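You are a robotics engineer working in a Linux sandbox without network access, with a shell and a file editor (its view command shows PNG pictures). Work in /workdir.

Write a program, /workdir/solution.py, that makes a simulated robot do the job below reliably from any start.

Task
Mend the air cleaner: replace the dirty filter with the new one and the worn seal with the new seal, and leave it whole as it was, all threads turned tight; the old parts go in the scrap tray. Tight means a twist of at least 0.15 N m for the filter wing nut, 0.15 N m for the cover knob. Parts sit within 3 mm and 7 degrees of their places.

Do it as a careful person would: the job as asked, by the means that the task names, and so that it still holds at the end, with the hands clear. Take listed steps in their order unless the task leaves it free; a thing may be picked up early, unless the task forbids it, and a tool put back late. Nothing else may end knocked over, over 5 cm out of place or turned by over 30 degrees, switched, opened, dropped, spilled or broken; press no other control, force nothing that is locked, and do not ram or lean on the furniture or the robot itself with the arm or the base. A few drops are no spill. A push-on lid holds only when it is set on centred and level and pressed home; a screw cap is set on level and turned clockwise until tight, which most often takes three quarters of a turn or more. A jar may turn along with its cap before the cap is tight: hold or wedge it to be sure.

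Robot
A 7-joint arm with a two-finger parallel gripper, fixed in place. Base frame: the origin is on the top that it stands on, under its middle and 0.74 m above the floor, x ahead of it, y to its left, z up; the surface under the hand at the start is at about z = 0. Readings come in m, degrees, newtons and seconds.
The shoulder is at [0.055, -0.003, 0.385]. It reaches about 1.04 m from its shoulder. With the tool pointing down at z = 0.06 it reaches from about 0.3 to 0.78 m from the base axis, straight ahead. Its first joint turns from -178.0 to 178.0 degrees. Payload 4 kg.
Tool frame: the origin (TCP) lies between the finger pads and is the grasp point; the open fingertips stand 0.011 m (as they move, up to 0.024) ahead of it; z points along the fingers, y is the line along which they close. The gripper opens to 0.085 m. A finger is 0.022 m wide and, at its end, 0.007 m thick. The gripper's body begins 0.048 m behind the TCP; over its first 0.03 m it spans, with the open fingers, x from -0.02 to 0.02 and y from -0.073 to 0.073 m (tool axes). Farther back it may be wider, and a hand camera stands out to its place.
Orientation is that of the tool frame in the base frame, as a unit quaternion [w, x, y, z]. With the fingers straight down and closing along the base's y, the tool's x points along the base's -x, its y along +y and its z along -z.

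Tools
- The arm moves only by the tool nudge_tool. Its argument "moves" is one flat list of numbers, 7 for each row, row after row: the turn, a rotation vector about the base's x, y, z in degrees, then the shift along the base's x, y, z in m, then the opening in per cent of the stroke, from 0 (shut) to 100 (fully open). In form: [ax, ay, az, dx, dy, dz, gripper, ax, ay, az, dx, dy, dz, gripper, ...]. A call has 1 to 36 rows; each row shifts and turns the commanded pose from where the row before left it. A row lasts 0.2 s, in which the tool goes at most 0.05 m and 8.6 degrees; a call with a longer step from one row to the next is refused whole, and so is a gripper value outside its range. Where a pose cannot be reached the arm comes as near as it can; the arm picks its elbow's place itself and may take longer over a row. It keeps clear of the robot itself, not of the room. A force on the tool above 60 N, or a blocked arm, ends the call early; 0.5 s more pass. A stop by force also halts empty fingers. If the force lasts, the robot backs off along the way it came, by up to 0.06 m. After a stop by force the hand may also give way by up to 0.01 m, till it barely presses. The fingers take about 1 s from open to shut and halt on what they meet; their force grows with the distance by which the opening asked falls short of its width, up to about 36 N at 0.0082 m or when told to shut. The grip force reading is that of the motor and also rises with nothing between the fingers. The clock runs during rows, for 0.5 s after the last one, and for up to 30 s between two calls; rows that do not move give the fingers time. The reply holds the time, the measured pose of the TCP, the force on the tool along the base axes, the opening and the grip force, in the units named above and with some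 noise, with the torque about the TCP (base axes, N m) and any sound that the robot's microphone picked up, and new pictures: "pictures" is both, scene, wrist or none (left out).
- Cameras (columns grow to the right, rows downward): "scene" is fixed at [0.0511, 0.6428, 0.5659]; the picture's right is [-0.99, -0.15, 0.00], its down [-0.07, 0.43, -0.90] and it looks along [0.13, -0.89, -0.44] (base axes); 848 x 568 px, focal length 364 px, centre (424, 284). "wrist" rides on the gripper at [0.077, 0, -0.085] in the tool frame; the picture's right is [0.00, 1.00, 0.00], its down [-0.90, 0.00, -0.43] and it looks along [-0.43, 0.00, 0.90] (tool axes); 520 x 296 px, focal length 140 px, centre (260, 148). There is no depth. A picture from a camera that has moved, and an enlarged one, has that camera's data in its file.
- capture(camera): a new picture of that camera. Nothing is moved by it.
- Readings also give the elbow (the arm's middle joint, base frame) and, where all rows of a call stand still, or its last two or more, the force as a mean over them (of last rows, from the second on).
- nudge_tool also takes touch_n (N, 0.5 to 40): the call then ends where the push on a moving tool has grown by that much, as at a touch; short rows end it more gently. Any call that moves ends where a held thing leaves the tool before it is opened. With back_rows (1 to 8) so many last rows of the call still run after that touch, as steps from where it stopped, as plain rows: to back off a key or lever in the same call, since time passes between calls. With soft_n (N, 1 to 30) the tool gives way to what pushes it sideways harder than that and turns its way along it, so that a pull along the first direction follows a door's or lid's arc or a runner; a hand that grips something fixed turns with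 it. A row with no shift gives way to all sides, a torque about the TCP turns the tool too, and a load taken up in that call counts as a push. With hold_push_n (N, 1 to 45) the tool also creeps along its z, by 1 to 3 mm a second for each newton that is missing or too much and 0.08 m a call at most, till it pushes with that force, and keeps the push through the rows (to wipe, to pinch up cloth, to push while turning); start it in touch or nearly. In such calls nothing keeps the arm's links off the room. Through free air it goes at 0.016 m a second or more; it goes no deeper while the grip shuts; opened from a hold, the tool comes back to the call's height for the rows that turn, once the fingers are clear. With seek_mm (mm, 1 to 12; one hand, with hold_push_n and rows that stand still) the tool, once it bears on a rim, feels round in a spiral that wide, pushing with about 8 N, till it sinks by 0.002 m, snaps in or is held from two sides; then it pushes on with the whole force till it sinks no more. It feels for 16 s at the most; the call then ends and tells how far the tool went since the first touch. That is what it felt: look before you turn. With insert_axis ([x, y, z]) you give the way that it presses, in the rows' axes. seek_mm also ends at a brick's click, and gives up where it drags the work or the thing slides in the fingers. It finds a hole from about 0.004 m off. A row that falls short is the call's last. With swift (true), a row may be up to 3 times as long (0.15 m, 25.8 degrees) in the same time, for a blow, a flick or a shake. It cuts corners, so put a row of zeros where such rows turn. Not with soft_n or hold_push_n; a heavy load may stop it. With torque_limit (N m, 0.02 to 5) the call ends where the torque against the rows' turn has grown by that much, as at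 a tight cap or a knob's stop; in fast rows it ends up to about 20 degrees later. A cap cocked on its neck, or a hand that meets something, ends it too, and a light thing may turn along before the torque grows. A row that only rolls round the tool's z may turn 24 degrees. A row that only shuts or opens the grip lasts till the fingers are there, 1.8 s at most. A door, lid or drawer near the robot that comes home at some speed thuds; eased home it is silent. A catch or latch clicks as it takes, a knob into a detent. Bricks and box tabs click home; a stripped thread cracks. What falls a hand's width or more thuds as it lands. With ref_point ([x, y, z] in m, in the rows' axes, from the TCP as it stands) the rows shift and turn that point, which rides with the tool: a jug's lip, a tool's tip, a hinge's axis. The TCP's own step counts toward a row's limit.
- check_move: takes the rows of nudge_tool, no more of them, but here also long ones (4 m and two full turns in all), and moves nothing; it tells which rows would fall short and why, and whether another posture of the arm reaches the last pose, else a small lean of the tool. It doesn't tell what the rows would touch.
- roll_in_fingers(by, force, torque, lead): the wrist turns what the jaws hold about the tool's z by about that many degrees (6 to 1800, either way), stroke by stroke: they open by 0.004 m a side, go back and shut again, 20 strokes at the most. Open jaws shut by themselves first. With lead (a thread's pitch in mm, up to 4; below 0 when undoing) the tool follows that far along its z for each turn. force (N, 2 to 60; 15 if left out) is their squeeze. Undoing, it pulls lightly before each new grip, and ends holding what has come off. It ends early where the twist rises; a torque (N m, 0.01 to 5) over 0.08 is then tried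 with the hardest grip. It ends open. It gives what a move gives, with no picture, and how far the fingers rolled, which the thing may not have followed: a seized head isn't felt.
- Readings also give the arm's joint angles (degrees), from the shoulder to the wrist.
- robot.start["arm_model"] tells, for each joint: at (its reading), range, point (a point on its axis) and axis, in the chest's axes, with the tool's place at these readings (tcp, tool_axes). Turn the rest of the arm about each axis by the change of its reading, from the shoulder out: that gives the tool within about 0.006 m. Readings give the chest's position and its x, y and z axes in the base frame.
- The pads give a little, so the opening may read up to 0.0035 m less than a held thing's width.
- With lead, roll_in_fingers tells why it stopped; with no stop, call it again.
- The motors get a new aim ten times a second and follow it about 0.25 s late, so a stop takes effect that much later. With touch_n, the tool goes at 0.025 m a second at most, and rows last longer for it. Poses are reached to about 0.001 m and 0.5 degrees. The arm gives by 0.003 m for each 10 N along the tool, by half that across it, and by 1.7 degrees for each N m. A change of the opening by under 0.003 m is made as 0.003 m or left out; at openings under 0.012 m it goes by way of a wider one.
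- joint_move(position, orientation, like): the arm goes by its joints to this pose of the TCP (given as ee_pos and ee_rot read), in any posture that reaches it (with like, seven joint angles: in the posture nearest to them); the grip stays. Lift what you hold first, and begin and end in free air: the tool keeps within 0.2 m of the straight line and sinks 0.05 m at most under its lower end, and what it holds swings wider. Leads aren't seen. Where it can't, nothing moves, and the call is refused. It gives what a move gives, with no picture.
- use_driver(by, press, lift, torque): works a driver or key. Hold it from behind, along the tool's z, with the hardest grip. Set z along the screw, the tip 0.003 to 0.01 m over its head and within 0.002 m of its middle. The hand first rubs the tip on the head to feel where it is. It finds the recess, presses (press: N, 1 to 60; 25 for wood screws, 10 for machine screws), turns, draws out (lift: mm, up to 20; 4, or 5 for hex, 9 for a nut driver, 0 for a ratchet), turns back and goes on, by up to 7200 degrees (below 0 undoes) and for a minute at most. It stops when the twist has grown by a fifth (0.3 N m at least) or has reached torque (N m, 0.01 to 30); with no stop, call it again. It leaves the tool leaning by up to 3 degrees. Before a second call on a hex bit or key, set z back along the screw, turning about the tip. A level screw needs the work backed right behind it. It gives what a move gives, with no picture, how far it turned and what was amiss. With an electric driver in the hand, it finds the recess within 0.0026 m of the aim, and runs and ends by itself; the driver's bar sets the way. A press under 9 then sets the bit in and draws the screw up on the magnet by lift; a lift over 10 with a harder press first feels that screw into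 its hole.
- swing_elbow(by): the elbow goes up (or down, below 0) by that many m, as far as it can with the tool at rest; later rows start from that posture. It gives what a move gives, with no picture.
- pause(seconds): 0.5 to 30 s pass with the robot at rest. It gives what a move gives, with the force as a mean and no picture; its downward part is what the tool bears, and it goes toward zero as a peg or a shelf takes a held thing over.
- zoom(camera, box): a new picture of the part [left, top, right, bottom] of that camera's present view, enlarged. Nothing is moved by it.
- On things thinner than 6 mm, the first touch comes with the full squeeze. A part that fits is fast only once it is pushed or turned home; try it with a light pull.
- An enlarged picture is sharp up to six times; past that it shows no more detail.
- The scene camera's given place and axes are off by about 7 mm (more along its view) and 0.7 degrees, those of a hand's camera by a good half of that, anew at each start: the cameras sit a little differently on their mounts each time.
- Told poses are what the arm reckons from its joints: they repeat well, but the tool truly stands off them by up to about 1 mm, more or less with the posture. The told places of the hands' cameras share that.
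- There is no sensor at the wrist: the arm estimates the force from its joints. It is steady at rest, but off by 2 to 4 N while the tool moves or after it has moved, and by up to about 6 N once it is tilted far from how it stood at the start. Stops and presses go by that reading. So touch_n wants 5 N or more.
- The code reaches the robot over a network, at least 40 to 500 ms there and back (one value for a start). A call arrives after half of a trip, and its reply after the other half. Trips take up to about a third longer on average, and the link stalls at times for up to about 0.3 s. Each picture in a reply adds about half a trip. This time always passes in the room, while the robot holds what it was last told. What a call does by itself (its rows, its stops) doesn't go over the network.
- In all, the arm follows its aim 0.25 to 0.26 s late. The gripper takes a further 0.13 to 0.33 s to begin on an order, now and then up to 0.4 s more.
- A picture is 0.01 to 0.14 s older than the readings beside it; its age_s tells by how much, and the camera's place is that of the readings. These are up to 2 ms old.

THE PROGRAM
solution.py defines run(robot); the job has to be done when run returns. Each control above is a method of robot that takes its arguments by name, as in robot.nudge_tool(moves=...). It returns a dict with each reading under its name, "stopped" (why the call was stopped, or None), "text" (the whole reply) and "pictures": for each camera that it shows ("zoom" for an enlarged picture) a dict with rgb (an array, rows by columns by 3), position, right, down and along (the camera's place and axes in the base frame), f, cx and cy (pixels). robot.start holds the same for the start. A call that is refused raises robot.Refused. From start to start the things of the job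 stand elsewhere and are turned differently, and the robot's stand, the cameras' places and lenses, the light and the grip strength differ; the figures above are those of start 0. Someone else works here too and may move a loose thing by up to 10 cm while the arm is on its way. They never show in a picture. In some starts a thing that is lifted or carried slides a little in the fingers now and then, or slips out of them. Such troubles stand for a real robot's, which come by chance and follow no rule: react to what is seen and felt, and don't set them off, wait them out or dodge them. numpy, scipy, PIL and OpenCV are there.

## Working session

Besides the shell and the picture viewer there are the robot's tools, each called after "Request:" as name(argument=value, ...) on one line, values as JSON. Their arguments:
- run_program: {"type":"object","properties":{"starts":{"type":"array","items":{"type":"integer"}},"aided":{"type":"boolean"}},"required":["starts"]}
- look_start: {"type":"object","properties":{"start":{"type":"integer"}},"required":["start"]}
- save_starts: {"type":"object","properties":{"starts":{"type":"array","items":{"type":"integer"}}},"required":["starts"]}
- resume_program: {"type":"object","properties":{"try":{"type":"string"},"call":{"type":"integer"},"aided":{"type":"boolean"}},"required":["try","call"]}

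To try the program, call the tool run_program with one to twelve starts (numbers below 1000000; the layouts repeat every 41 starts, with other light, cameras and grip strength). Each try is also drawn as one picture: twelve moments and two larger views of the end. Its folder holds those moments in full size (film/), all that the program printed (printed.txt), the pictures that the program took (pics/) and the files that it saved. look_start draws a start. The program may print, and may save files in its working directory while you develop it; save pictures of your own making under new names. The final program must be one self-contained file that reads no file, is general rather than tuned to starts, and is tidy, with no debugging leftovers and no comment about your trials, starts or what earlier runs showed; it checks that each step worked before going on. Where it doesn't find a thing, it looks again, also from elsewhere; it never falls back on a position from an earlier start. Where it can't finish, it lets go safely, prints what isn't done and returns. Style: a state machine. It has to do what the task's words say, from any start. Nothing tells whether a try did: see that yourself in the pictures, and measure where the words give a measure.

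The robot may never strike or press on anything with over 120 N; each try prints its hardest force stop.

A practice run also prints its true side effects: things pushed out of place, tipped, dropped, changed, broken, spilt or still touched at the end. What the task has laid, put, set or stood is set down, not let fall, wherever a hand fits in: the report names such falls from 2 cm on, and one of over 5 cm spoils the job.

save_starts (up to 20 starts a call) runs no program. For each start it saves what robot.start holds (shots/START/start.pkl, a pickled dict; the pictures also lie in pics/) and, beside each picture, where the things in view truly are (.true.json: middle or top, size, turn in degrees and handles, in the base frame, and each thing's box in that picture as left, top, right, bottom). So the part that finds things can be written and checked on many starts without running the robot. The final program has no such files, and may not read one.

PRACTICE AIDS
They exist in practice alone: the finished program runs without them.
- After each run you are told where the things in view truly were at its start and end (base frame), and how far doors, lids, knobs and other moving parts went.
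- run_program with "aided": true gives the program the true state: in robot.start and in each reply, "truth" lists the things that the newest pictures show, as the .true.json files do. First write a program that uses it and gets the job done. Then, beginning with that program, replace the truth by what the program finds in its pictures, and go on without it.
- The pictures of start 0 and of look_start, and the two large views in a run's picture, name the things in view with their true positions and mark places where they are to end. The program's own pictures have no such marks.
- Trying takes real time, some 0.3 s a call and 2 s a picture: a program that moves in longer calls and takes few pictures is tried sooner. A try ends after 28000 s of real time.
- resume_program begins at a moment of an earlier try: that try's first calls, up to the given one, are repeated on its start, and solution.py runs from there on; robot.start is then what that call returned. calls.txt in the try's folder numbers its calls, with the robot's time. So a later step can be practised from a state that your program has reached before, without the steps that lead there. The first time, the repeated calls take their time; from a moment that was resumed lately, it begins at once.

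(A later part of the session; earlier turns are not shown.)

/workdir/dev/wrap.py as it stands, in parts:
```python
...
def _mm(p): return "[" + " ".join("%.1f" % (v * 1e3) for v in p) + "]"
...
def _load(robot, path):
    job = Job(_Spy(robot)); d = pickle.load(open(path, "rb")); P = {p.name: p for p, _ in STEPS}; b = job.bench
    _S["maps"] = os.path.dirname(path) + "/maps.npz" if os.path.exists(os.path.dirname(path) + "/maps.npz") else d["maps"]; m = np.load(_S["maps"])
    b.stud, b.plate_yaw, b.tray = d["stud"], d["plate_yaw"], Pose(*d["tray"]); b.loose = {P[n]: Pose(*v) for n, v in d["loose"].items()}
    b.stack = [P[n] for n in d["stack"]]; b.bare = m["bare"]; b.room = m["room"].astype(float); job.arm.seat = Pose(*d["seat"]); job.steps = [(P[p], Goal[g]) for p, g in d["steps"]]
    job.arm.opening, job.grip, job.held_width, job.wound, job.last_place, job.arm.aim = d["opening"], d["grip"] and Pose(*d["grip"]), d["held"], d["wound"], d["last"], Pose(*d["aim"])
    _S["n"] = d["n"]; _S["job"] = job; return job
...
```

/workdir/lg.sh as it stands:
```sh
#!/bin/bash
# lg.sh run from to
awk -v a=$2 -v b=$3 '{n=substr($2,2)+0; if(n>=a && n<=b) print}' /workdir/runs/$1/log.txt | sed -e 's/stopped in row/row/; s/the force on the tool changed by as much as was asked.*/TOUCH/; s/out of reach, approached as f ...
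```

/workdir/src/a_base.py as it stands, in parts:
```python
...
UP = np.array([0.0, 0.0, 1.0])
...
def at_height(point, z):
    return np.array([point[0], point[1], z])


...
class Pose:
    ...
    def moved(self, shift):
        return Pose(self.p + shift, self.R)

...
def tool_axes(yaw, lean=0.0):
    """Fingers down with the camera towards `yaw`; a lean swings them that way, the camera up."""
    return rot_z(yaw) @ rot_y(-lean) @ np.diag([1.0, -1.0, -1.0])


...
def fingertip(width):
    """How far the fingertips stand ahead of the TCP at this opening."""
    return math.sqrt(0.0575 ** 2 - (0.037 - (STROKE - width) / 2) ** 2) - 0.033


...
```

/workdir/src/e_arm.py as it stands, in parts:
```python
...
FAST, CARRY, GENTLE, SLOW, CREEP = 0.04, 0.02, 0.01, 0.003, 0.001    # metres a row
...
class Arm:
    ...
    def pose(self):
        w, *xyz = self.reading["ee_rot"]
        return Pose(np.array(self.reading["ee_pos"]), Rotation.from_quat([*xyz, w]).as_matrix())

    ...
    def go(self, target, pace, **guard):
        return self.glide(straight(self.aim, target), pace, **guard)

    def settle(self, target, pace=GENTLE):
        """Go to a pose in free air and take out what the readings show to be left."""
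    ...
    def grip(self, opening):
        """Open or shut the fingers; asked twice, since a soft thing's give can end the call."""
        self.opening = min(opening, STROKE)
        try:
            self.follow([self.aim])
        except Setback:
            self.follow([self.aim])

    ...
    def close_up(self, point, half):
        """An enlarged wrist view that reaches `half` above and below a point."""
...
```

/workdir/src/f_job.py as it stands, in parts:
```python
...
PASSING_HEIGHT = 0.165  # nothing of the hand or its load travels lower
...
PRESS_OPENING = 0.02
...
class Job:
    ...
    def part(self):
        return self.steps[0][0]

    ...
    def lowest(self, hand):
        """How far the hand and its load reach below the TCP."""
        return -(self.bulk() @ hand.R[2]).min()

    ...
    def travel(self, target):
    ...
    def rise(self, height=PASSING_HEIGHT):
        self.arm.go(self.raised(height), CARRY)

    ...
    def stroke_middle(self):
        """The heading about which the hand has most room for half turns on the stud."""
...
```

```bash
cd /workdir && ./lg.sh 042_start21 250 440 | grep -v " n 3 " | cut -c1-150
```

```text
 529.3 #251 n 6 [504.9 -204.0 186.1] yaw -24.6 lean 30.1 F [0.1, -0.2, -1.3] T -0.04 w 66.0 ff 0 j 0 0 -8 0 
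 532.8 #252 n 14 [504.6 -204.0 72.0] yaw -24.6 lean 30.2 F [-0.1, 0.6, 0.3] T 0.03 w 66.0 ff 0 j 0 0 -28 0 
 534.8 #253 n 6 {'tn': 6} [504.8 -204.2 56.2] yaw -24.6 lean 30.2 F [2.5, 0.8, 0.4] T -0.01 w 66.0 ff 0 j 0 0 -30 0 
 537.1 #254 n 1 [504.6 -204.2 56.2] yaw -24.5 lean 30.2 F [1.9, 0.5, 0.5] T 0.08 w 45.3 ff 12 j 0 0 -30 0 
 539.5 #255 n 8 {'tn': 40} [508.3 -204.3 70.6] yaw -24.4 lean 30.9 F [3.1, 1.3, 0.4] T -0.14 w 39.9 ff 0 j 0 0 -29 0 
 540.1 #256 n 27 {'tn': 10} [506.0 -204.8 69.9] yaw -24.6 lean 30.4 F [3.4, -0.4, 1.1] T 0.18 w 39.9 ff 0 j 0 0 -28 0 row 1: the held thing left the t
 540.1 #256 text time: 540.1 | ee_pos: [0.506, -0.2048, 0.0699] | ee_rot: [0.056, 0.943, -0.206, 0.256] | force: [3.4, -0.4, 1.1] | torque: [-0.06, 0.
 540.1 #256 SETBACK lift_off Setback row 1: the held thing left the tool; the commanded pose is now the measured one
 540.1 #257 truth [0.51, -0.206, 0.039] 12 [0.028, 0.051] stud [ 0.509 -0.2061 0. ]
 540.1 #257 STATE recover worn seal cpu 12
 541.9 #258 n 1 [505.9 -204.7 69.9] yaw -24.6 lean 30.5 F [1.3, 0.8, -0.7] T 0.17 w 75.9 ff 0 j 0 0 -29 0 
 544.2 #259 n 8 [505.9 -204.8 183.1] yaw -24.6 lean 30.5 F [1.0, 0.2, -2.0] T -0.07 w 75.9 ff 0 j 0 0 -9 0 
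 546.8 #260 n 9 [468.8 -187.7 420.9] yaw -24.7 lean 30.5 F [2.8, 0.7, -1.6] T -0.29 w 75.9 ff 0 j -1 0 37 0 
 548.5 #261 . joint 0 {'position': [0.4688999999999999, -0.1878, 0.42], 'orientation': [0.03708745660477689, 0.9620842808746828, -0.21033341837853192,
 548.5 #261 STATE choose worn seal cpu 12
 548.5 #261 STATE find worn seal cpu 12
 548.5 #262 P [451.0 -178.2 179.4] rel -0 lean 0 cost 0.00
 551.1 #263 n 8 [449.8 -178.4 182.3] yaw -24.6 lean -0.0 F [0.3, -0.5, 0.0] T 0.14 w 75.6 ff 0 j -2 2 39 -1 
 553.7 #266 M worn seal [509.1 -206.0 30.0] d[0.1 0.0] yaw -0 sure 0.63 TRUE [0.9 0.0 4.0] tilt 12
 553.7 #266 M worn seal [509.5 -206.2 45.0] d[0.5 -0.1] yaw -0 sure 0.00 TRUE [0.5 0.2 -11.0] tilt 12
 553.7 #266 STATE choose worn seal cpu 13
 553.7 #266 STATE lift_off worn seal cpu 13
 555.5 #267 n 1 [450.9 -177.6 180.0] yaw -24.6 lean -0.2 F [1.1, 0.0, -0.6] T 0.18 w 65.7 ff 0 j -2 2 38 -1 
 555.5 #268 P [451.0 -178.2 182.5] rel -0 lean 0 cost 0.00
 557.0 #270 M base [509.0 -205.9 0.0] d[0.0 0.1] yaw -0 sure 0.98 TRUE [1.0 -0.1 0.5] tilt 0
 557.0 #270 M worn seal [509.0 -206.0 30.0] d[0.0 -0.1] yaw -0 sure 0.79 TRUE [1.0 -0.0 4.0] tilt 12
 557.0 #270 M worn seal [509.5 -206.1 45.0] d[0.5 -0.2] yaw -1 sure 0.00 TRUE [0.5 0.1 -11.0] tilt 12
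 557.0 #271 P [504.9 -204.0 56.4] rel 0 lean 30 cost 0.00
 564.1 #273 n 7 [504.8 -203.7 186.0] yaw -24.7 lean 29.7 F [0.1, 1.5, -0.3] T 0.14 w 66.0 ff 0 j 0 3 -7 -3 
 567.7 #274 n 14 [504.9 -204.3 72.5] yaw -24.6 lean 30.1 F [1.0, -0.3, 0.4] T 0.18 w 65.7 ff 0 j 1 2 -28 -2 
 569.6 #275 n 6 {'tn': 6} [504.5 -204.0 56.7] yaw -24.6 lean 30.1 F [2.0, 0.4, -0.8] T 0.02 w 66.0 ff 0 j 1 2 -30 -2 
 571.6 #276 n 1 [504.3 -204.3 56.6] yaw -24.7 lean 30.1 F [0.3, -1.9, -0.4] T 0.05 w 45.6 ff 13 j 1 2 -30 -2 
 574.3 #277 n 9 {'tn': 40} [505.2 -203.7 68.6] yaw -24.7 lean 30.1 F [-0.6, 0.2, -0.3] T -0.09 w 45.6 ff 12 j 1 2 -28 -2 
 580.5 #278 n 27 {'tn': 10} [504.8 -204.2 191.4] yaw -24.7 lean 30.1 F [1.7, 0.7, -1.9] T -0.14 w 45.6 ff 12 j 0 3 -7 -3 
 580.5 #279 M held worn seal d[-0.0 -0.2 -2.6] pitch 0.0 sure 0.68 TRUE [2.4 -1.4 -3.2] tilt 11
 580.5 #279 STATE set_down worn seal cpu 16
 580.5 #280 P [310.7 -6.5 250.0] rel -38 lean 0 cost 0.05
 585.7 #282 n 12 [353.4 -88.7 215.8] yaw -17.0 lean -0.0 F [1.7, 0.7, -1.2] T -0.06 w 45.6 ff 12 j -4 2 34 -2 
 588.2 #283 n 8 [310.7 -5.9 250.1] yaw -39.2 lean -0.0 F [1.2, 0.2, -1.2] T 0.04 w 45.6 ff 12 j -3 0 39 -38 
 588.2 #284 M tray [358.0 -50.0 0.0] yaw 135 score 0.98
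 588.2 #285 P [324.3 -16.3 28.1] rel 135 lean 30 cost 2.45
 596.8 #286 n 32 [394.2 -81.2 216.2] yaw 137.9 lean 0.1 F [1.9, -0.3, -1.9] T 0.05 w 45.6 ff 13 j -39 26 41 124 
 599.1 #287 n 8 [324.2 -16.1 199.6] yaw 132.1 lean 30.0 F [-1.2, -0.7, -0.8] T -0.25 w 45.6 ff 12 j -44 10 57 132 
 601.3 #288 . swing 0 {'by': 0.3} [324.3 -16.5 199.3] yaw 132.1 lean 29.8 F [0.8, -1.0, -0.6] T -0.2 w 45.6 ff 12 j -8 -11 57 158 oor 
 605.2 #289 n 16 [324.7 -15.9 68.0] yaw 132.1 lean 29.8 F [-0.4, 0.6, -0.3] T 0.27 w 45.6 ff 12 j -13 -5 37 156 
 605.2 #290 M held worn seal d[0.0 -0.1 0.1] pitch 0.0 sure 0.76 TRUE [2.3 0.7 -1.1] tilt 11
 609.4 #292 n 9 {'tn': 6} [324.2 -16.5 32.3] yaw 132.1 lean 29.8 F [-0.3, 0.0, 1.2] T 0.22 w 45.6 ff 12 j -13 -3 33 155 
 611.7 #293 n 8 {'tn': 5} [325.0 -17.0 28.6] yaw 132.1 lean 29.9 F [0.6, -1.4, 4.5] T 0.24 w 45.6 ff 12 j -13 -3 32 155 
 613.5 #294 n 1 [325.0 -16.9 28.6] yaw 132.1 lean 29.8 F [0.4, -0.7, 0.3] T 0.25 w 60.0 ff 0 j -13 -3 32 155 
 615.3 #295 n 5 [324.4 -16.3 84.8] yaw 132.1 lean 29.8 F [-0.9, -0.8, -0.8] T -0.45 w 59.7 ff 0 j -15 -3 39 153 
 615.3 #295 STATE check worn seal cpu 17
 615.3 #296 M worn seal [322.5 -14.6 4.0] d[0.6 -0.7] yaw -9 sure 0.59 TRUE [0.5 0.6 -0.0] tilt 0
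 615.3 #296 STATE choose worn seal cpu 17
 615.3 #296 STATE choose new seal cpu 17
 615.3 #296 STATE pick_up new seal cpu 17
 617.0 #297 n 1 [324.3 -16.3 84.5] yaw 132.1 lean 29.8 F [-0.9, -0.9, -0.9] T -0.46 w 70.8 ff 0 j -15 -3 39 153 
 617.0 #298 P [846.5 -312.3 26.4] rel 0 lean 30 cost 0.09
 619.9 #299 n 6 [323.9 -16.1 224.8] yaw 132.0 lean 29.9 F [0.9, -0.7, -1.7] T -0.03 w 70.8 ff 0 j -19 -6 61 151 
 622.5 #300 n 9 [521.0 -170.3 224.3] yaw 131.4 lean 0.1 F [0.8, 1.0, -0.5] T 0.0 w 70.8 ff 0 j -10 7 52 145 
 627.8 #301 n 23 [611.7 -211.6 224.9] yaw -21.1 lean -0.0 F [0.0, 0.5, -1.8] T -0.01 w 70.8 ff 0 j 28 -23 67 15 
 630.5 #302 n 9 [845.8 -311.9 224.2] yaw -21.7 lean 29.8 F [0.9, 0.2, -0.6] T 0.01 w 70.8 ff 0 j 27 -31 51 11 
 632.1 #303 n 4 [846.3 -311.8 183.9] yaw -21.7 lean 29.8 F [1.8, 1.7, -0.6] T 0.19 w 70.8 ff 0 j 26 -31 46 12 
 635.4 #304 n 13 [846.1 -312.3 84.5] yaw -21.7 lean 29.8 F [1.2, 0.2, 0.7] T 0.29 w 70.8 ff 0 j 23 -32 37 14 
 635.4 #305 M new seal [850.8 -313.0 0.0] d[0.0 1.0] yaw 9 sure 0.65 TRUE [1.2 0.0 0.0] tilt 0
 637.9 #306 n 7 [846.0 -311.3 42.1] yaw -21.7 lean 29.8 F [0.3, -0.1, -0.1] T 0.17 w 70.8 ff 0 j 24 -35 34 15 
 639.9 #307 n 6 {'tn': 6} [846.7 -311.5 26.6] yaw -21.7 lean 29.8 F [2.3, 1.3, -0.7] T 0.04 w 70.8 ff 0 j 23 -35 34 15 
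 641.4 #308 n 1 [846.7 -311.1 26.5] yaw -21.7 lean 29.8 F [2.9, 1.9, -0.5] T -0.03 w 43.5 ff 6 j 23 -35 34 15 
 643.1 #309 n 5 [847.2 -311.4 47.1] yaw -21.7 lean 29.9 F [0.2, 1.3, -1.7] T -0.16 w 43.5 ff 6 j 24 -34 35 15 
 643.1 #310 M held new seal d[-0.6 0.0 0.0] pitch 0.0 sure 0.50 TRUE [0.1 -0.3 0.9] tilt 0
 643.1 #310 STATE fit new seal cpu 18
 643.1 #311 P [451.0 -178.1 201.6] rel -0 lean 0 cost 0.00
 646.8 #312 n 10 [846.9 -312.0 202.2] yaw -21.7 lean 29.8 F [1.8, 0.7, -2.1] T -0.1 w 43.5 ff 6 j 26 -30 48 11 
 652.3 #313 n 24 [451.1 -177.9 201.8] yaw -24.8 lean 0.2 F [0.9, -1.0, -1.4] T 0.17 w 43.5 ff 6 j 30 -23 45 21 
 652.3 #314 M base [508.4 -205.6 0.0] d[-0.6 0.3] yaw -0 sure 0.90 TRUE [0.6 1.6 0.5] tilt 0
 652.3 #315 P [504.7 -203.9 56.6] rel -0 lean 30 cost 0.00
 655.1 #316 n 7 [504.5 -204.2 201.7] yaw -24.7 lean 29.8 F [0.8, 0.6, -2.1] T -0.04 w 43.5 ff 6 j -8 -40 -6 41 
 657.8 #319 M held new seal d[0.0 0.0 0.8] pitch 0.0 sure 0.78 TRUE [1.2 -0.1 0.5] tilt 0
 660.0 #320 n 5 [504.7 -203.4 168.1] yaw -24.7 lean 30.3 F [0.3, 1.8, -1.5] T -0.01 w 43.5 ff 6 j -17 -36 -15 39 
 667.3 #321 n 33 {'tn': 6} [504.6 -204.0 75.0] yaw -24.7 lean 30.3 F [2.2, 0.5, -0.6] T 0.07 w 45.3 ff 11 j -23 -26 -32 35 
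 668.6 #322 n 1 [504.6 -204.0 75.1] yaw -24.7 lean 30.3 F [2.2, 0.2, -0.2] T 0.09 w 60.3 ff 0 j -23 -27 -32 35 
 668.6 #322 STATE choose new seal cpu 18
 668.6 #322 STATE check new seal cpu 18
 670.9 #323 n 8 [505.4 -203.3 187.7] yaw -24.6 lean 30.3 F [2.9, 1.2, -0.8] T -0.33 w 60.3 ff 0 j -14 -38 -10 40 
 670.9 #324 P [450.4 -177.7 184.0] rel -0 lean 0 cost 0.00
 673.6 #325 n 7 [450.3 -177.9 187.4] yaw -24.7 lean 0.2 F [0.9, 0.1, -1.1] T 0.22 w 60.3 ff 0 j 30 -25 43 23 
 674.9 #327 M base [508.2 -205.2 0.0] d[-0.3 0.4] yaw -0 sure 0.95 TRUE [0.8 1.2 0.5] tilt 0
 674.9 #327 M new seal [510.0 -205.7 30.0] d[1.8 -0.5] yaw -3 sure 0.37 TRUE [0.0 -0.3 13.0] tilt 13
 674.9 #327 M new seal [509.3 -206.5 45.0] d[1.2 -1.3] yaw 8 sure 0.39 TRUE [0.7 0.5 -2.0] tilt 13
 674.9 #327 SETBACK check Setback the new seal is not to be seen on the cleaner
 674.9 #328 truth [0.51, -0.206, 0.048] 13 [0.036, 0.06] stud [ 0.5082 -0.2052 0. ]
 674.9 #328 STATE recover new seal cpu 18
 677.2 #329 n 1 [450.4 -177.8 184.4] yaw -24.7 lean 0.2 F [1.6, 0.7, -2.2] T 0.25 w 76.5 ff 0 j 30 -25 42 23 
 677.2 #329 STATE choose new seal cpu 18
 677.2 #329 STATE find new seal cpu 18
 677.2 #330 P [450.1 -177.4 179.4] rel -0 lean 0 cost 0.00
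 678.8 #332 M new seal [509.1 -207.4 30.0] d[0.9 -2.1] yaw 6 sure 0.29 TRUE [0.9 1.4 13.0] tilt 13
 678.8 #332 M new seal [509.4 -206.2 45.0] d[1.2 -1.0] yaw -9 sure 0.45 TRUE [0.6 0.2 -2.0] tilt 13
 678.8 #332 STATE choose new seal cpu 18
 678.8 #332 STATE check new seal cpu 18
 678.8 #333 P [450.1 -177.4 179.4] rel -0 lean 0 cost 0.00
 678.8 #334 M base [507.9 -205.1 0.0] d[-0.2 0.2] yaw -0 sure 0.97 TRUE [1.1 1.1 0.5] tilt 0
 678.8 #334 M new seal [508.5 -207.3 30.0] d[0.6 -2.3] yaw 1 sure 0.37 TRUE [1.5 1.3 13.0] tilt 13
 678.8 #334 M new seal [509.1 -206.4 45.0] d[1.2 -1.3] yaw 31 sure 0.41 TRUE [0.9 0.4 -2.0] tilt 13
 678.8 #334 SETBACK check Setback the new seal is not to be seen on the cleaner
 678.8 #335 truth [0.51, -0.206, 0.048] 13 [0.036, 0.06] stud [ 0.5079 -0.2051 0. ]
 678.8 #335 STATE recover new seal cpu 19
 681.3 #336 n 1 [450.5 -177.7 179.7] yaw -24.7 lean 0.2 F [0.9, -0.2, -0.8] T 0.36 w 76.5 ff 0 j 29 -25 41 24 
 681.3 #336 STATE choose new seal cpu 19
 681.3 #336 STATE find new seal cpu 19
 681.3 #337 P [449.9 -177.2 179.4] rel -0 lean 0 cost 0.00
 682.8 #339 M new seal [508.7 -206.3 30.0] d[0.8 -1.3] yaw 1 sure 0.00 TRUE [1.3 0.3 13.0] tilt 13
 682.8 #339 M new seal [509.3 -206.3 45.0] d[1.4 -1.2] yaw 53 sure 0.39 TRUE [0.7 0.3 -2.0] tilt 13
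 682.8 #340 P [449.9 -177.2 179.4] rel -0 lean 0 cost 0.00
 682.8 #341 M fallen new seal mid [509.3 -206.2 46.3] tilt 8 sure 0.89 levels [30.0 50.0] TRUE [0.7 0.2 1.7] tilt 13
 682.8 #341 STATE choose new seal cpu 19
 682.8 #341 STATE check new seal cpu 19
 682.8 #342 P [449.9 -177.2 179.4] rel -0 lean 0 cost 0.00
 682.8 #343 M base [508.1 -205.0 0.0] d[0.2 0.1] yaw -0 sure 0.94 TRUE [0.9 1.0 0.5] tilt 0
 682.8 #343 M new seal [508.1 -207.2 30.0] d[-0.0 -2.2] yaw -3 sure 0.35 TRUE [1.9 1.2 13.0] tilt 13
 682.8 #343 M new seal [509.3 -206.2 45.0] d[1.1 -1.3] yaw 30 sure 0.38 TRUE [0.7 0.2 -2.0] tilt 13
 682.8 #343 SETBACK check Setback the new seal is not to be seen on the cleaner
 682.8 #344 truth [0.51, -0.206, 0.048] 13 [0.036, 0.06] stud [ 0.5081 -0.205 0. ]
 682.8 #344 STATE recover new seal cpu 20
 686.5 #345 n 1 [449.6 -177.2 179.7] yaw -24.7 lean 0.2 F [0.2, -0.1, -1.0] T 0.32 w 76.5 ff 0 j 29 -25 41 24 
 686.5 #345 STATE choose new seal cpu 20
 686.5 #345 STATE find new seal cpu 20
 686.5 #346 P [450.1 -177.1 179.4] rel -0 lean 0 cost 0.00
 686.5 #347 M new seal [508.5 -207.3 30.0] d[0.4 -2.3] yaw 0 sure 0.34 TRUE [1.5 1.3 13.0] tilt 13
 686.5 #347 M new seal [509.3 -206.2 45.0] d[1.2 -1.3] yaw 51 sure 0.39 TRUE [0.7 0.2 -2.0] tilt 13
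 686.5 #348 P [450.1 -177.1 179.4] rel -0 lean 0 cost 0.00
 686.5 #349 M fallen new seal mid [509.2 -206.4 46.2] tilt 8 sure 0.87 levels [30.0 50.0] TRUE [0.8 0.4 1.8] tilt 13
 686.5 #349 STATE choose new seal cpu 20
 686.5 #349 STATE rescue new seal cpu 20
 689.6 #350 n 1 [449.5 -177.2 179.6] yaw -24.7 lean 0.2 F [0.2, 0.0, -1.0] T 0.32 w 68.4 ff 0 j 29 -25 41 24 
 689.6 #351 P [515.4 -209.1 64.1] rel 0 lean -35 cost 0.35
 693.7 #353 n 7 [515.3 -209.0 184.7] yaw -24.6 lean -34.8 F [0.4, -0.4, -1.8] T 0.16 w 68.4 ff 0 j 18 -13 104 7 
 696.9 #354 n 12 [515.2 -208.6 94.1] yaw -24.4 lean -34.8 F [0.2, 0.3, 0.4] T 0.0 w 68.4 ff 0 j 17 -14 96 7 
 700.1 #356 n 6 {'tn': 6} [515.7 -208.7 64.4] yaw -24.4 lean -34.8 F [0.4, -1.8, 0.8] T -0.01 w 68.4 ff 0 j 16 -14 94 7 
 702.6 #357 n 1 [515.7 -208.6 64.4] yaw -24.4 lean -34.8 F [0.0, -1.4, 0.4] T 0.0 w 45.6 ff 13 j 16 -14 94 7 
 706.0 #358 n 13 {'tn': 10} [515.5 -208.7 94.2] yaw -24.4 lean -34.8 F [0.3, -1.4, -2.1] T -0.31 w 45.6 ff 13 j 17 -13 96 7 
 706.0 #358 STATE lay_aside new seal cpu 21
 706.0 #359 P [342.2 97.8 201.8] rel 36 lean 0 cost 0.04
 709.6 #360 n 12 [515.9 -208.6 282.3] yaw -24.6 lean -35.0 F [1.7, 0.7, -1.6] T -0.08 w 45.6 ff 12 j 17 -11 116 6 
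 712.3 #361 n 10 [603.3 -95.3 281.9] yaw -10.2 lean 0.2 F [-0.2, -1.5, -0.5] T 0.09 w 45.6 ff 12 j 16 -10 67 7 
 717.2 #362 n 21 [342.4 98.2 281.4] yaw 54.9 lean -0.2 F [1.7, 0.9, -1.8] T 0.11 w 45.6 ff 12 j -3 0 48 35 
 719.3 #363 n 7 [342.3 98.6 201.4] yaw 54.9 lean -0.2 F [0.7, -0.2, -0.4] T 0.11 w 45.6 ff 12 j -3 2 30 33 
 720.6 #366 P [383.5 156.0 26.4] rel 29 lean -35 cost 1.39
 723.8 #367 n 8 [343.0 97.6 323.1] yaw 55.4 lean 0.1 F [2.6, 0.4, -2.3] T -0.05 w 45.6 ff 12 j -4 0 57 36 
 726.8 #368 n 11 [447.1 223.2 321.7] yaw 49.7 lean 0.1 F [1.0, -0.2, 0.0] T 0.11 w 45.6 ff 12 j -3 1 63 18 
 729.1 #369 n 8 [383.9 156.2 322.2] yaw 55.0 lean -35.0 F [0.5, -0.8, -1.9] T 0.05 w 45.6 ff 12 j -1 11 94 16 
 731.6 #370 n 9 [383.3 155.7 202.2] yaw 55.0 lean -35.0 F [0.3, 0.2, -0.3] T 0.23 w 45.6 ff 12 j -1 12 78 13 
 735.8 #371 n 17 [383.1 155.8 61.6] yaw 55.0 lean -35.1 F [1.6, -0.2, 0.1] T 0.04 w 45.6 ff 12 j -1 13 63 9 
 741.2 #372 n 26 {'tn': 6} [383.2 155.4 23.3] yaw 55.0 lean -35.1 F [0.1, 0.2, -0.6] T 0.01 w 45.6 ff 12 j 0 13 60 9 row 23: TOUCH
 742.8 #373 n 7 {'tn': 6} [383.7 156.4 23.4] yaw 55.1 lean -35.0 F [0.3, -0.1, -0.7] T -0.02 w 45.6 ff 12 j 0 13 60 9 row 5: TOUCH
 744.3 #374 n 1 [383.7 156.2 23.4] yaw 55.5 lean -35.0 F [0.3, -0.1, -1.1] T 0.01 w 65.7 ff 0 j 0 14 60 9 
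 747.2 #375 n 11 [383.8 156.1 186.1] yaw 55.5 lean -35.0 F [1.3, -0.7, -1.9] T -0.24 w 65.7 ff 0 j -2 13 76 12 
 747.2 #375 STATE choose new seal cpu 21
 747.2 #375 STATE find new seal cpu 21
 747.2 #376 P [321.2 123.7 320.0] rel -0 lean 0 cost 0.00
 749.5 #377 n 6 [383.2 156.4 305.8] yaw 55.5 lean -34.9 F [1.0, -0.5, -2.2] T -0.08 w 65.7 ff 0 j -3 12 92 15 
 751.7 #378 n 7 [435.9 235.6 310.6] yaw 52.0 lean 0.2 F [0.3, 0.5, -0.6] T 0.04 w 65.7 ff 0 j -6 2 61 17 
 754.0 #379 n 7 [320.9 122.8 319.8] yaw 25.4 lean 0.1 F [1.2, 0.8, -0.3] T 0.07 w 65.7 ff 0 j -1 0 56 0 
 755.5 #381 M spot new seal [380.1 150.1] 0.99 [403.1 35.1] 0.04 [472.1 109.9] 0.04 TRUE [0.379, 0.151, 0.005]
 755.5 #382 P [342.4 98.0 182.6] rel 36 lean 0 cost 0.04
 758.2 #383 n 6 [342.1 98.3 182.8] yaw 55.1 lean -0.0 F [0.9, 0.4, -1.0] T 0.18 w 65.7 ff 0 j -4 3 26 32 
 758.2 #384 M fallen new seal mid [379.1 150.3 5.0] tilt 0 sure 0.70 levels [0.0] TRUE [-0.1 0.7 0.0] tilt 0
 758.2 #384 STATE choose new seal cpu 22
 758.2 #384 STATE pick_up new seal cpu 22
 759.9 #385 n 1 [342.2 98.3 183.2] yaw 55.5 lean 0.1 F [1.6, -0.1, -0.1] T 0.21 w 71.7 ff 0 j -4 3 26 32 
 759.9 #386 P [378.7 145.8 26.4] rel 61 lean 30 cost 0.29
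 764.2 #388 n 7 [363.1 28.0 184.7] yaw 92.1 lean 0.3 F [1.1, 0.6, -0.3] T 0.06 w 71.7 ff 0 j -16 13 28 73 
 766.5 #389 n 7 [379.0 145.5 185.0] yaw 85.4 lean 29.9 F [-0.2, 0.6, 0.2] T 0.0 w 71.7 ff 0 j -45 -11 15 93 
 769.4 #390 . swing 0 {'by': 0.3} [379.1 145.7 184.8] yaw 85.4 lean 29.9 F [1.1, 0.6, 0.1] T 0.14 w 71.7 ff 0 j -8 -59 30 141 oor 
 773.1 #391 n 13 [379.2 146.0 84.4] yaw 85.6 lean 29.8 F [1.1, 0.3, 1.0] T 0.12 w 71.7 ff 0 j -44 -76 -8 168 
 773.1 #392 M new seal [378.9 150.0 0.0] d[-0.2 -0.3] yaw -8 sure 0.70 TRUE [0.1 1.0 0.0] tilt 0
 775.5 #393 n 7 [379.0 145.3 42.7] yaw 85.2 lean 29.9 F [1.5, -0.8, 0.5] T 0.19 w 71.7 ff 0 j -44 -56 -14 153 
 777.4 #394 n 6 {'tn': 6} [378.5 145.7 26.8] yaw 85.2 lean 29.9 F [0.0, 1.5, -0.9] T 0.06 w 71.7 ff 0 j -43 -51 -15 150 
 778.9 #395 n 1 [378.2 145.7 27.0] yaw 85.2 lean 29.9 F [-0.4, 1.6, -0.6] T 0.06 w 43.2 ff 6 j -43 -51 -15 150 
 780.7 #396 n 5 [378.3 145.4 46.4] yaw 85.2 lean 29.9 F [0.6, 0.7, -0.8] T -0.13 w 43.2 ff 5 j -43 -53 -12 149 
 780.7 #397 M held new seal d[-0.1 0.1 0.0] pitch -0.0 sure 0.58 TRUE [0.5 1.2 1.5] tilt 0
 780.7 #397 STATE fit new seal cpu 23
 780.7 #398 P [450.1 -177.1 201.6] rel -0 lean 0 cost 0.00
 784.1 #399 n 10 [378.5 145.3 201.9] yaw 85.0 lean 30.0 F [0.3, -0.2, 1.2] T -0.35 w 43.2 ff 5 j -20 -48 27 129 
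 787.5 #400 n 13 [402.5 -55.9 201.6] yaw 77.9 lean 0.1 F [1.4, 1.3, -1.6] T -0.03 w 43.2 ff 5 j 13 -9 35 96 
 792.2 #401 n 20 [450.6 -177.2 201.7] yaw -24.6 lean 0.1 F [1.4, 0.8, -0.6] T 0.27 w 43.2 ff 6 j 40 -30 47 29 
 793.9 #402 . swing 0 {'by': 0.3} [450.1 -177.3 201.4] yaw -24.5 lean 0.1 F [0.5, 0.4, -1.6] T 0.27 w 43.2 ff 5 j 22 -16 43 16 oor 
 793.9 #403 M base [508.0 -205.2 0.0] d[-0.1 -0.2] yaw 0 sure 0.97 TRUE [1.0 1.2 0.5] tilt 0
 793.9 #404 P [504.0 -203.2 56.4] rel -0 lean 30 cost 0.00
 797.0 #405 n 8 [503.8 -203.3 201.6] yaw -24.6 lean 30.1 F [1.4, 2.0, -1.4] T -0.19 w 43.2 ff 5 j -5 -28 -6 29 
 798.6 #406 n 4 [504.2 -202.7 191.3] yaw -24.6 lean 30.0 F [1.0, 0.6, -2.2] T -0.05 w 43.2 ff 5 j -7 -27 -8 28 
 798.6 #407 M held new seal d[0.0 0.0 0.8] pitch 0.0 sure 0.77 TRUE [1.5 -0.4 0.8] tilt 0
 800.7 #408 n 5 [503.4 -203.5 168.4] yaw -24.6 lean 30.0 F [2.0, 0.9, 0.2] T 0.03 w 43.2 ff 6 j -10 -25 -13 27 
 808.1 #409 n 33 {'tn': 6} [504.4 -203.3 75.5] yaw -24.5 lean 30.0 F [2.4, 1.2, 0.1] T 0.2 w 44.7 ff 10 j -14 -18 -29 23 
 809.6 #410 n 1 [504.3 -203.3 75.5] yaw -24.5 lean 30.0 F [2.5, 1.1, 0.4] T 0.2 w 60.3 ff 0 j -14 -18 -29 23 
 809.6 #410 STATE choose new seal cpu 23
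 809.6 #410 STATE check new seal cpu 23
 811.9 #411 n 8 [504.4 -202.5 187.6] yaw -24.7 lean 30.1 F [1.4, 0.6, -1.3] T -0.02 w 60.3 ff 0 j -8 -26 -9 28 
 811.9 #412 P [450.0 -177.3 184.0] rel -0 lean 0 cost 0.00
 814.2 #413 n 6 [450.6 -177.8 187.5] yaw -24.5 lean 0.2 F [1.7, 0.6, -0.2] T 0.01 w 60.3 ff 0 j 20 -16 41 15 
 815.5 #415 M base [507.8 -204.8 0.0] d[-0.2 0.3] yaw -0 sure 0.98 TRUE [1.2 0.8 0.5] tilt 0
 815.5 #415 M new seal [508.9 -206.5 30.0] d[1.1 -1.7] yaw 11 sure 0.30 TRUE [1.1 1.5 14.0] tilt 4
 815.5 #415 M new seal [508.8 -205.4 45.0] d[1.0 -0.5] yaw 34 sure 0.70 TRUE [1.2 0.4 -1.0] tilt 4
 815.5 #415 STATE choose new filter cpu 23
 815.5 #415 STATE pick_up new filter cpu 23
 817.4 #416 n 1 [450.3 -177.4 183.7] yaw -24.5 lean 0.2 F [2.1, 0.8, -0.2] T 0.16 w 83.1 ff 0 j 19 -17 40 16 
 817.4 #417 P [611.5 -321.4 53.5] rel 0 lean 0 cost 0.00
 820.3 #418 n 8 [610.9 -321.9 177.0] yaw -30.0 lean 0.3 F [0.7, 1.5, -0.8] T -0.13 w 83.1 ff 0 j 20 -18 66 10 
 822.6 #419 n 8 [611.1 -321.3 117.4] yaw -30.0 lean 0.3 F [1.2, 0.7, 0.4] T 0.09 w 83.1 ff 0 j 19 -19 60 11 
 822.6 #420 M new filter [613.1 -322.7 0.0] d[1.6 -1.3] yaw 4 sure 0.96 TRUE [0.9 0.7 0.0] tilt 0
 825.1 #421 n 7 [613.2 -322.3 75.1] yaw -30.0 lean 0.3 F [0.8, -0.3, 0.1] T 0.19 w 83.1 ff 0 j 18 -20 56 11 
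 827.3 #422 n 7 {'tn': 6} [613.0 -322.6 54.0] yaw -30.0 lean 0.3 F [1.3, 1.1, 0.0] T 0.08 w 83.1 ff 0 j 18 -20 54 11 
 829.5 #423 n 1 [612.9 -322.4 54.0] yaw -30.0 lean 0.4 F [1.6, 0.9, 0.2] T 0.09 w 56.4 ff 25 j 18 -20 54 11 
 831.2 #424 n 5 [613.5 -322.6 74.0] yaw -30.0 lean 0.3 F [1.6, 0.2, -1.8] T -0.19 w 56.4 ff 25 j 18 -20 56 11 
 831.2 #425 M held new filter d[0.6 -0.1 0.0] pitch 0.0 sure 0.90 TRUE [-0.0 -0.9 0.5] tilt 0
 831.2 #425 STATE fit new filter cpu 23
 831.2 #426 P [449.7 -177.0 218.5] rel -0 lean 0 cost 0.00
 834.7 #427 n 10 [613.2 -323.2 219.1] yaw -30.1 lean 0.4 F [-0.6, 0.7, -2.2] T -0.13 w 56.4 ff 26 j 21 -18 72 10 
 838.2 #428 n 14 [450.2 -176.6 219.4] yaw -24.5 lean 0.4 F [1.0, -0.5, -0.4] T -0.14 w 56.4 ff 26 j 20 -13 45 13 
 839.5 #430 M base [507.9 -205.5 0.0] d[0.1 -0.7] yaw -0 sure 0.96 TRUE [1.1 1.5 0.5] tilt 0
 839.5 #431 P [507.3 -205.4 93.5] rel 0 lean -0 cost 0.00
 842.2 #432 n 6 [507.1 -205.6 218.3] yaw -24.6 lean 0.0 F [1.2, -0.3, -0.1] T 0.04 w 56.4 ff 25 j 20 -15 52 13 
 842.2 #433 M held new filter d[0.0 -0.0 0.1] pitch 0.0 sure 0.91 TRUE [-0.9 -0.5 0.8] tilt 0
 844.3 #434 n 5 [507.0 -206.2 194.1] yaw -24.6 lean 0.1 F [1.3, 1.1, -2.0] T 0.22 w 56.4 ff 26 j 19 -16 49 14 
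 852.5 #436 n 30 {'tn': 6} [507.4 -204.9 111.8] yaw -24.6 lean 0.1 F [1.1, 0.0, -0.3] T 0.14 w 56.4 ff 26 j 16 -19 38 16 
 855.2 #437 n 9 {'tn': 5} [507.7 -205.3 107.6] yaw -24.6 lean 0.0 F [-0.3, 1.6, 3.7] T 0.21 w 56.4 ff 25 j 16 -19 37 16 
 857.2 #438 n 1 [507.8 -205.3 107.5] yaw -24.6 lean 0.0 F [0.7, 1.2, -0.2] T 0.21 w 72.3 ff 0 j 16 -19 37 16 
 857.2 #438 STATE choose new filter cpu 24
 857.2 #438 STATE press new filter cpu 24
 859.1 #439 n 6 [507.5 -205.1 180.8] yaw -24.6 lean 0.1 F [0.6, 0.8, -0.8] T -0.16 w 72.3 ff 0 j 18 -16 47 14 
```

```bash
cd /workdir && cat dev/exp.sh; ls dev; ls runs/042_start18/state_* runs/042_start12/state_* runs/042_start21/state_*; cat dev/$(ls -t dev | grep ^x_ | head -1); grep -n "0.041\|squeeze" dev/src_v2/*.py | head -20
```

```text
#!/bin/bash
# exp.sh file.py : solution.py = sources + wrapper + experiment (which defines run)
cd /workdir
cat src/a_base.py src/b_parts.py src/c_vision.py src/d_bench.py src/e_arm.py src/f_job.py dev/wrap.py > solution.py
echo "RESUME = ''" >> solution.py
cat $1 >> solution.py
cal0.py
cal1.py
chroma.py
ed.py
exp.sh
exp1.py
lay.py
lib1.py
meas.py
mk.sh
off.py
ov.py
prof.py
src_v1
src_v2
t_fit.py
t_knob.py
t_nut.py
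t_nut2.py
t_sur.py
top.py
vis0.py
vis1.py
wrap.py
x_drop.py
x_flip.py
x_press.py
x_press2.py
x_seat.py
xlib.py
runs/042_start12/state_111.pkl
runs/042_start12/state_139.pkl
runs/042_start12/state_219.pkl
runs/042_start12/state_247.pkl
runs/042_start12/state_265.pkl
runs/042_start12/state_269.pkl
runs/042_start12/state_283.pkl
runs/042_start12/state_287.pkl
runs/042_start12/state_314.pkl
runs/042_start12/state_323.pkl
runs/042_start12/state_33.pkl
runs/042_start12/state_344.pkl
runs/042_start12/state_351.pkl
runs/042_start12/state_379.pkl
runs/042_start12/state_394.pkl
runs/042_start12/state_401.pkl
runs/042_start12/state_424.pkl
runs/042_start12/state_430.pkl
runs/042_start12/state_452.pkl
runs/042_start12/state_465.pkl
runs/042_start12/state_493.pkl
runs/042_start12/state_549.pkl
runs/042_start12/state_573.pkl
runs/042_start12/state_584.pkl
runs/042_start12/state_613.pkl
runs/042_start12/state_691.pkl
runs/042_start18/state_109.pkl
runs/042_start18/state_131.pkl
runs/042_start18/state_138.pkl
runs/042_start18/state_214.pkl
runs/042_start18/state_244.pkl
runs/042_start18/state_278.pkl
runs/042_start18/state_302.pkl
runs/042_start18/state_307.pkl
runs/042_start18/state_32.pkl
runs/042_start18/state_329.pkl
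runs/042_start18/state_340.pkl
runs/042_start18/state_354.pkl
runs/042_start18/state_379.pkl
runs/042_start18/state_444.pkl
runs/042_start18/state_469.pkl
runs/042_start18/state_479.pkl
runs/042_start18/state_505.pkl
runs/042_start18/state_570.pkl
runs/042_start21/state_109.pkl
runs/042_start21/state_139.pkl
runs/042_start21/state_214.pkl
runs/042_start21/state_242.pkl
runs/042_start21/state_261.pkl
runs/042_start21/state_266.pkl
runs/042_start21/state_296.pkl
runs/042_start21/state_32.pkl
runs/042_start21/state_322.pkl
runs/042_start21/state_329.pkl
runs/042_start21/state_332.pkl
runs/042_start21/state_336.pkl
runs/042_start21/state_341.pkl
runs/042_start21/state_345.pkl
runs/042_start21/state_349.pkl
runs/042_start21/state_375.pkl
runs/042_start21/state_384.pkl
runs/042_start21/state_410.pkl
runs/042_start21/state_415.pkl
runs/042_start21/state_438.pkl
runs/042_start21/state_451.pkl
runs/042_start21/state_473.pkl
runs/042_start21/state_481.pkl
runs/042_start21/state_507.pkl
runs/042_start21/state_582.pkl
runs/042_start21/state_606.pkl
runs/042_start21/state_618.pkl
runs/042_start21/state_644.pkl
runs/042_start21/state_738.pkl
def run(robot):
    arm = Arm(_Spy(robot))
    arm.go(Pose(at_height(arm.aim.p, 0.42), arm.aim.R), FAST)
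    print([(j["range"]) for j in robot.start["arm_model"]["joints"]] if "joints" in robot.start["arm_model"] else str(robot.start["arm_model"])[:900])
    def jm(T, **k):
        x, y, z, w = Rotation.from_matrix(T.R).as_quat()
        try:
            r = robot.joint_move(position=T.p.round(4).tolist(), orientation=[w, x, y, z], **k)
            print("OK", r["joint angles"], r["time"], r["stopped"]); arm.reading = r; arm.aim = arm.pose; return True
        except robot.Refused as e: print("no", str(e)[:200])
    for z, r, lean in ((0.42, 0.45, 0), (0.36, 0.5, 20), (0.33, 0.55, 30)):
        P = Pose(polar(-40, r, z), tool_axes(-40, lean))
        arm.go(P, FAST); q = arm.reading["joint angles"]; print(q, arm.reading["time"])
        if jm(P, like=[*q[:4], 170, -q[5], -170]):
            q = arm.reading["joint angles"]; jm(P, like=[*q[:4], 0, -q[5], 0])
dev/src_v2/b_parts.py:20:    squeeze: float = 0.0       # the opening to ask for when holding it
dev/src_v2/b_parts.py:42:                squeeze=0.041, leans=(30, 40, 50, 58, -30), free_run=0.015)
dev/src_v2/f_job.py:303:        self.arm.grip(self.part.squeeze)
```

```bash
cd /workdir && cat > dev/x_press3.py <<'EOF'
def run(robot):
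    job = _load(robot, "/workdir/runs/042_start18/state_329.pkl"); arm, part = job.arm, job.part
    job.rise()
    tips = Pose(at_height(job.bench.stud, part.seat + part.height + fingertip(PRESS_OPENING)), tool_axes(job.stroke_middle()))
    job.travel(Pose(at_height(tips.p, PASSING_HEIGHT + job.lowest(tips)), tips.R))
    arm.grip(PRESS_OPENING)
    arm.settle(tips.moved(UP * (part.free_run + 0.004)))
    def show(tag):
        r = arm.robot.capture(camera="wrist"); T = _S["truth"]
        print(tag, "aim %.1f z %.1f" % ((arm.aim.p[2] - tips.p[2]) * 1e3, (arm.pose.p[2] - tips.p[2]) * 1e3), _mm((arm.pose.p - tips.p)[:2]), arm.reading["force"], T["new filter"]["centre"], T["new filter"].get("tilt"), T.get("new seal", {}).get("centre"), T.get("new seal", {}).get("tilt"))
    show("0")
    for d in (12, 9, 6, 3, 0, -2, -4, -6, -8, -10):
        arm.go(tips.moved(UP * d / 1000), CREEP); show("")
        if arm.pose.p[2] - tips.p[2] < 0.001: break
EOF
dev/exp.sh dev/x_press3.py
```

```text
(no output)
```

Request:
resume_program(try="042_start18", call=329, aided=true)

```text
start 18: the program ran to its end; ended at 656 s after 23 calls; force stops 0; side effects: ac filter is still touched; picture: runs/043_start18/film.png
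truly, at the start (base frame, m): air cleaner base middle [0.567, -0.257, 0.069], turned -95.0 degrees; new seal middle [0.712, -0.591, 0.005], turned 127.0 degrees; new filter middle [0.826, -0.41, 0.024], turned 40.0 degrees; air cleaner cover middle [0.567, -0.257, 0.079], turned -95.0 degrees; cover knob middle [0.567, -0.257, 0.139], turned -95.0 degrees; scrap tray top [0.396, -0.085, 0.004], turned -45.0 degrees; scrap tray middle [0.396, -0.085, 0.015], turned -45.0 degrees; air cleaner leaflet middle [0.714, 0.018, 0.133], turned -61.0 degrees
truly, at the end (base frame, m): air cleaner base middle [0.567, -0.257, 0.069], turned -95.0 degrees; new filter middle [0.568, -0.257, 0.064], turned 41.0 degrees; air cleaner cover middle [0.467, -0.395, 0.049], turned -128.0 degrees; filter wing nut middle [0.3, -0.229, 0.009], turned -67.0 degrees; cover knob middle [0.4, -0.29, 0.012], turned -57.0 degrees; dirty filter middle [0.364, -0.052, 0.028], turned -79.0 degrees; worn seal middle [0.411, -0.099, 0.009], turned -145.0 degrees; scrap tray top [0.396, -0.085, 0.004], turned -45.0 degrees; scrap tray middle [0.396, -0.085, 0.015], turned -45.0 degrees; air cleaner leaflet middle [0.714, 0.018, 0.133], turned -61.0 degrees
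0 aim 19.0 z 18.8 [-0.1 -0.0] [-0.1, -3.0, -1.2] [0.569, -0.257, 0.078] 0 [0.568, -0.257, 0.049] 0
 aim 12.0 z 13.4 [0.2 -0.1] [-0.8, -2.4, 2.4] [0.569, -0.257, 0.077] 0 [0.568, -0.257, 0.049] 0
 aim 9.0 z 12.3 [0.3 -0.3] [-1.2, -1.8, 5.7] [0.569, -0.257, 0.077] 0 [0.568, -0.257, 0.048] 0
 aim 6.0 z 12.2 [0.2 -0.3] [-3.4, -0.8, 10.9] [0.569, -0.257, 0.077] 0 [0.568, -0.257, 0.048] 0
 aim 3.0 z 11.9 [0.0 -0.4] [-5.5, 0.1, 16.3] [0.569, -0.257, 0.076] 0 [0.568, -0.257, 0.048] 0
 aim -0.0 z 11.9 [0.0 -0.4] [-7.3, 1.1, 21.3] [0.569, -0.257, 0.076] 0 [0.568, -0.257, 0.048] 0
 aim -2.0 z 11.9 [0.1 -0.4] [-8.6, 1.9, 24.6] [0.569, -0.257, 0.076] 0 [0.568, -0.257, 0.048] 0
 aim -4.0 z 11.8 [0.1 -0.4] [-10.0, 2.7, 28.1] [0.569, -0.257, 0.076] 0 [0.568, -0.257, 0.048] 0
 aim -6.0 z -0.6 [0.8 -1.0] [-1.6, -2.3, 10.2] [0.568, -0.257, 0.064] 0 [0.567, -0.257, 0.035] 0
```

```bash
cd /workdir && cat > dev/x_seal.py <<'EOF'
def run(robot):
    job = _load(robot, "/workdir/runs/042_start12/state_247.pkl"); arm, part = job.arm, job.part
    arm.aim = Pose(np.array([0.5218, -0.1588, 0.0564]), arm.pose.R); arm.opening = 0.066
    def show(tag):
        r = arm.robot.capture(camera="wrist"); T = _S["truth"]
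        print(tag, "aim %.1f z %.1f" % (arm.aim.p[2] * 1e3, arm.pose.p[2] * 1e3), arm.reading["force"], "w %.1f ff %.0f" % (arm.width * 1e3, arm.reading["finger_force"]), T["worn seal"]["centre"], T["worn seal"].get("tilt"), T["air cleaner base"]["centre"], T["air cleaner base"].get("tilt"))
    arm.grip(0.034); show("g")
    try:
        for d in (3, 3, 3, 3, 3, 3, 10, 100):
            arm.go(arm.aim.moved(UP * d / 1000), 0.002 if d < 20 else 0.005); show("")
    except Setback as e: print(e); show("")
    v = arm.close_up(arm.pose.p, 0.04); cv2.imwrite("x.jpg", v.rgb[..., ::-1].astype(np.uint8))
EOF
dev/exp.sh dev/x_seal.py
```

```text
(no output)
```

Request:
resume_program(try="042_start12", call=260, aided=true)

```text
start 12: the program ran to its end; ended at 520 s after 20 calls; force stops 0; side effects: ac seal old is still touched; picture: runs/044_start12/film.png
truly, at the start (base frame, m): air cleaner base middle [0.517, -0.158, 0.069], turned -13.0 degrees; new seal middle [0.805, -0.316, 0.005], turned 143.0 degrees; new filter middle [0.678, -0.287, 0.024], turned -162.0 degrees; air cleaner cover middle [0.517, -0.158, 0.079], turned -13.0 degrees; cover knob middle [0.517, -0.158, 0.139], turned -13.0 degrees; scrap tray top [0.325, -0.014, 0.004], turned -45.0 degrees
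truly, at the end (base frame, m): air cleaner base middle [0.517, -0.158, 0.069], turned -13.0 degrees; new seal middle [0.805, -0.316, 0.005], turned 143.0 degrees; new filter middle [0.678, -0.287, 0.024], turned -162.0 degrees; air cleaner cover middle [0.34, -0.3, 0.049], turned -41.0 degrees; filter wing nut middle [0.52, 0.02, 0.009], turned -65.0 degrees; cover knob middle [0.48, -0.31, 0.012], turned 33.0 degrees; dirty filter middle [0.37, -0.029, 0.028], turned 16.0 degrees; worn seal middle [0.517, -0.157, 0.162], turned -13.0 degrees; scrap tray top [0.325, -0.014, 0.004], turned -45.0 degrees; scrap tray middle [0.325, -0.014, 0.015], turned -45.0 degrees; air cleaner leaflet middle [0.733, 0.058, 0.133], turned -51.0 degrees
g aim 56.4 z 57.5 [-0.7, 0.5, 2.4] w 45.5 ff 35 [0.517, -0.158, 0.035] 0 [0.517, -0.158, 0.069] 0
 aim 59.4 z 57.5 [0.9, -0.4, -5.0] w 45.5 ff 35 [0.517, -0.158, 0.035] 0 [0.517, -0.158, 0.069] 0
 aim 62.4 z 59.9 [-0.9, -1.0, -9.5] w 45.5 ff 35 [0.516, -0.157, 0.038] 0 [0.517, -0.158, 0.069] 0
 aim 65.4 z 63.0 [-1.8, -0.7, -9.9] w 45.5 ff 35 [0.516, -0.157, 0.04] 0 [0.517, -0.158, 0.069] 0
 aim 68.4 z 66.3 [0.0, -0.5, -10.6] w 45.5 ff 34 [0.516, -0.157, 0.044] 0 [0.517, -0.158, 0.069] 0
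 aim 71.4 z 71.7 [-1.3, 1.1, -3.4] w 45.5 ff 34 [0.517, -0.158, 0.05] 0 [0.517, -0.158, 0.069] 0
 aim 74.4 z 75.3 [-1.3, 0.7, -0.8] w 45.5 ff 35 [0.517, -0.157, 0.053] 0 [0.517, -0.158, 0.069] 0
 aim 84.4 z 84.7 [-0.4, 0.6, 0.1] w 45.5 ff 34 [0.517, -0.157, 0.062] 0 [0.517, -0.158, 0.069] 0
 aim 184.4 z 184.7 [0.3, 0.8, -0.4] w 45.5 ff 35 [0.517, -0.157, 0.162] 0 [0.517, -0.158, 0.069] 0
```

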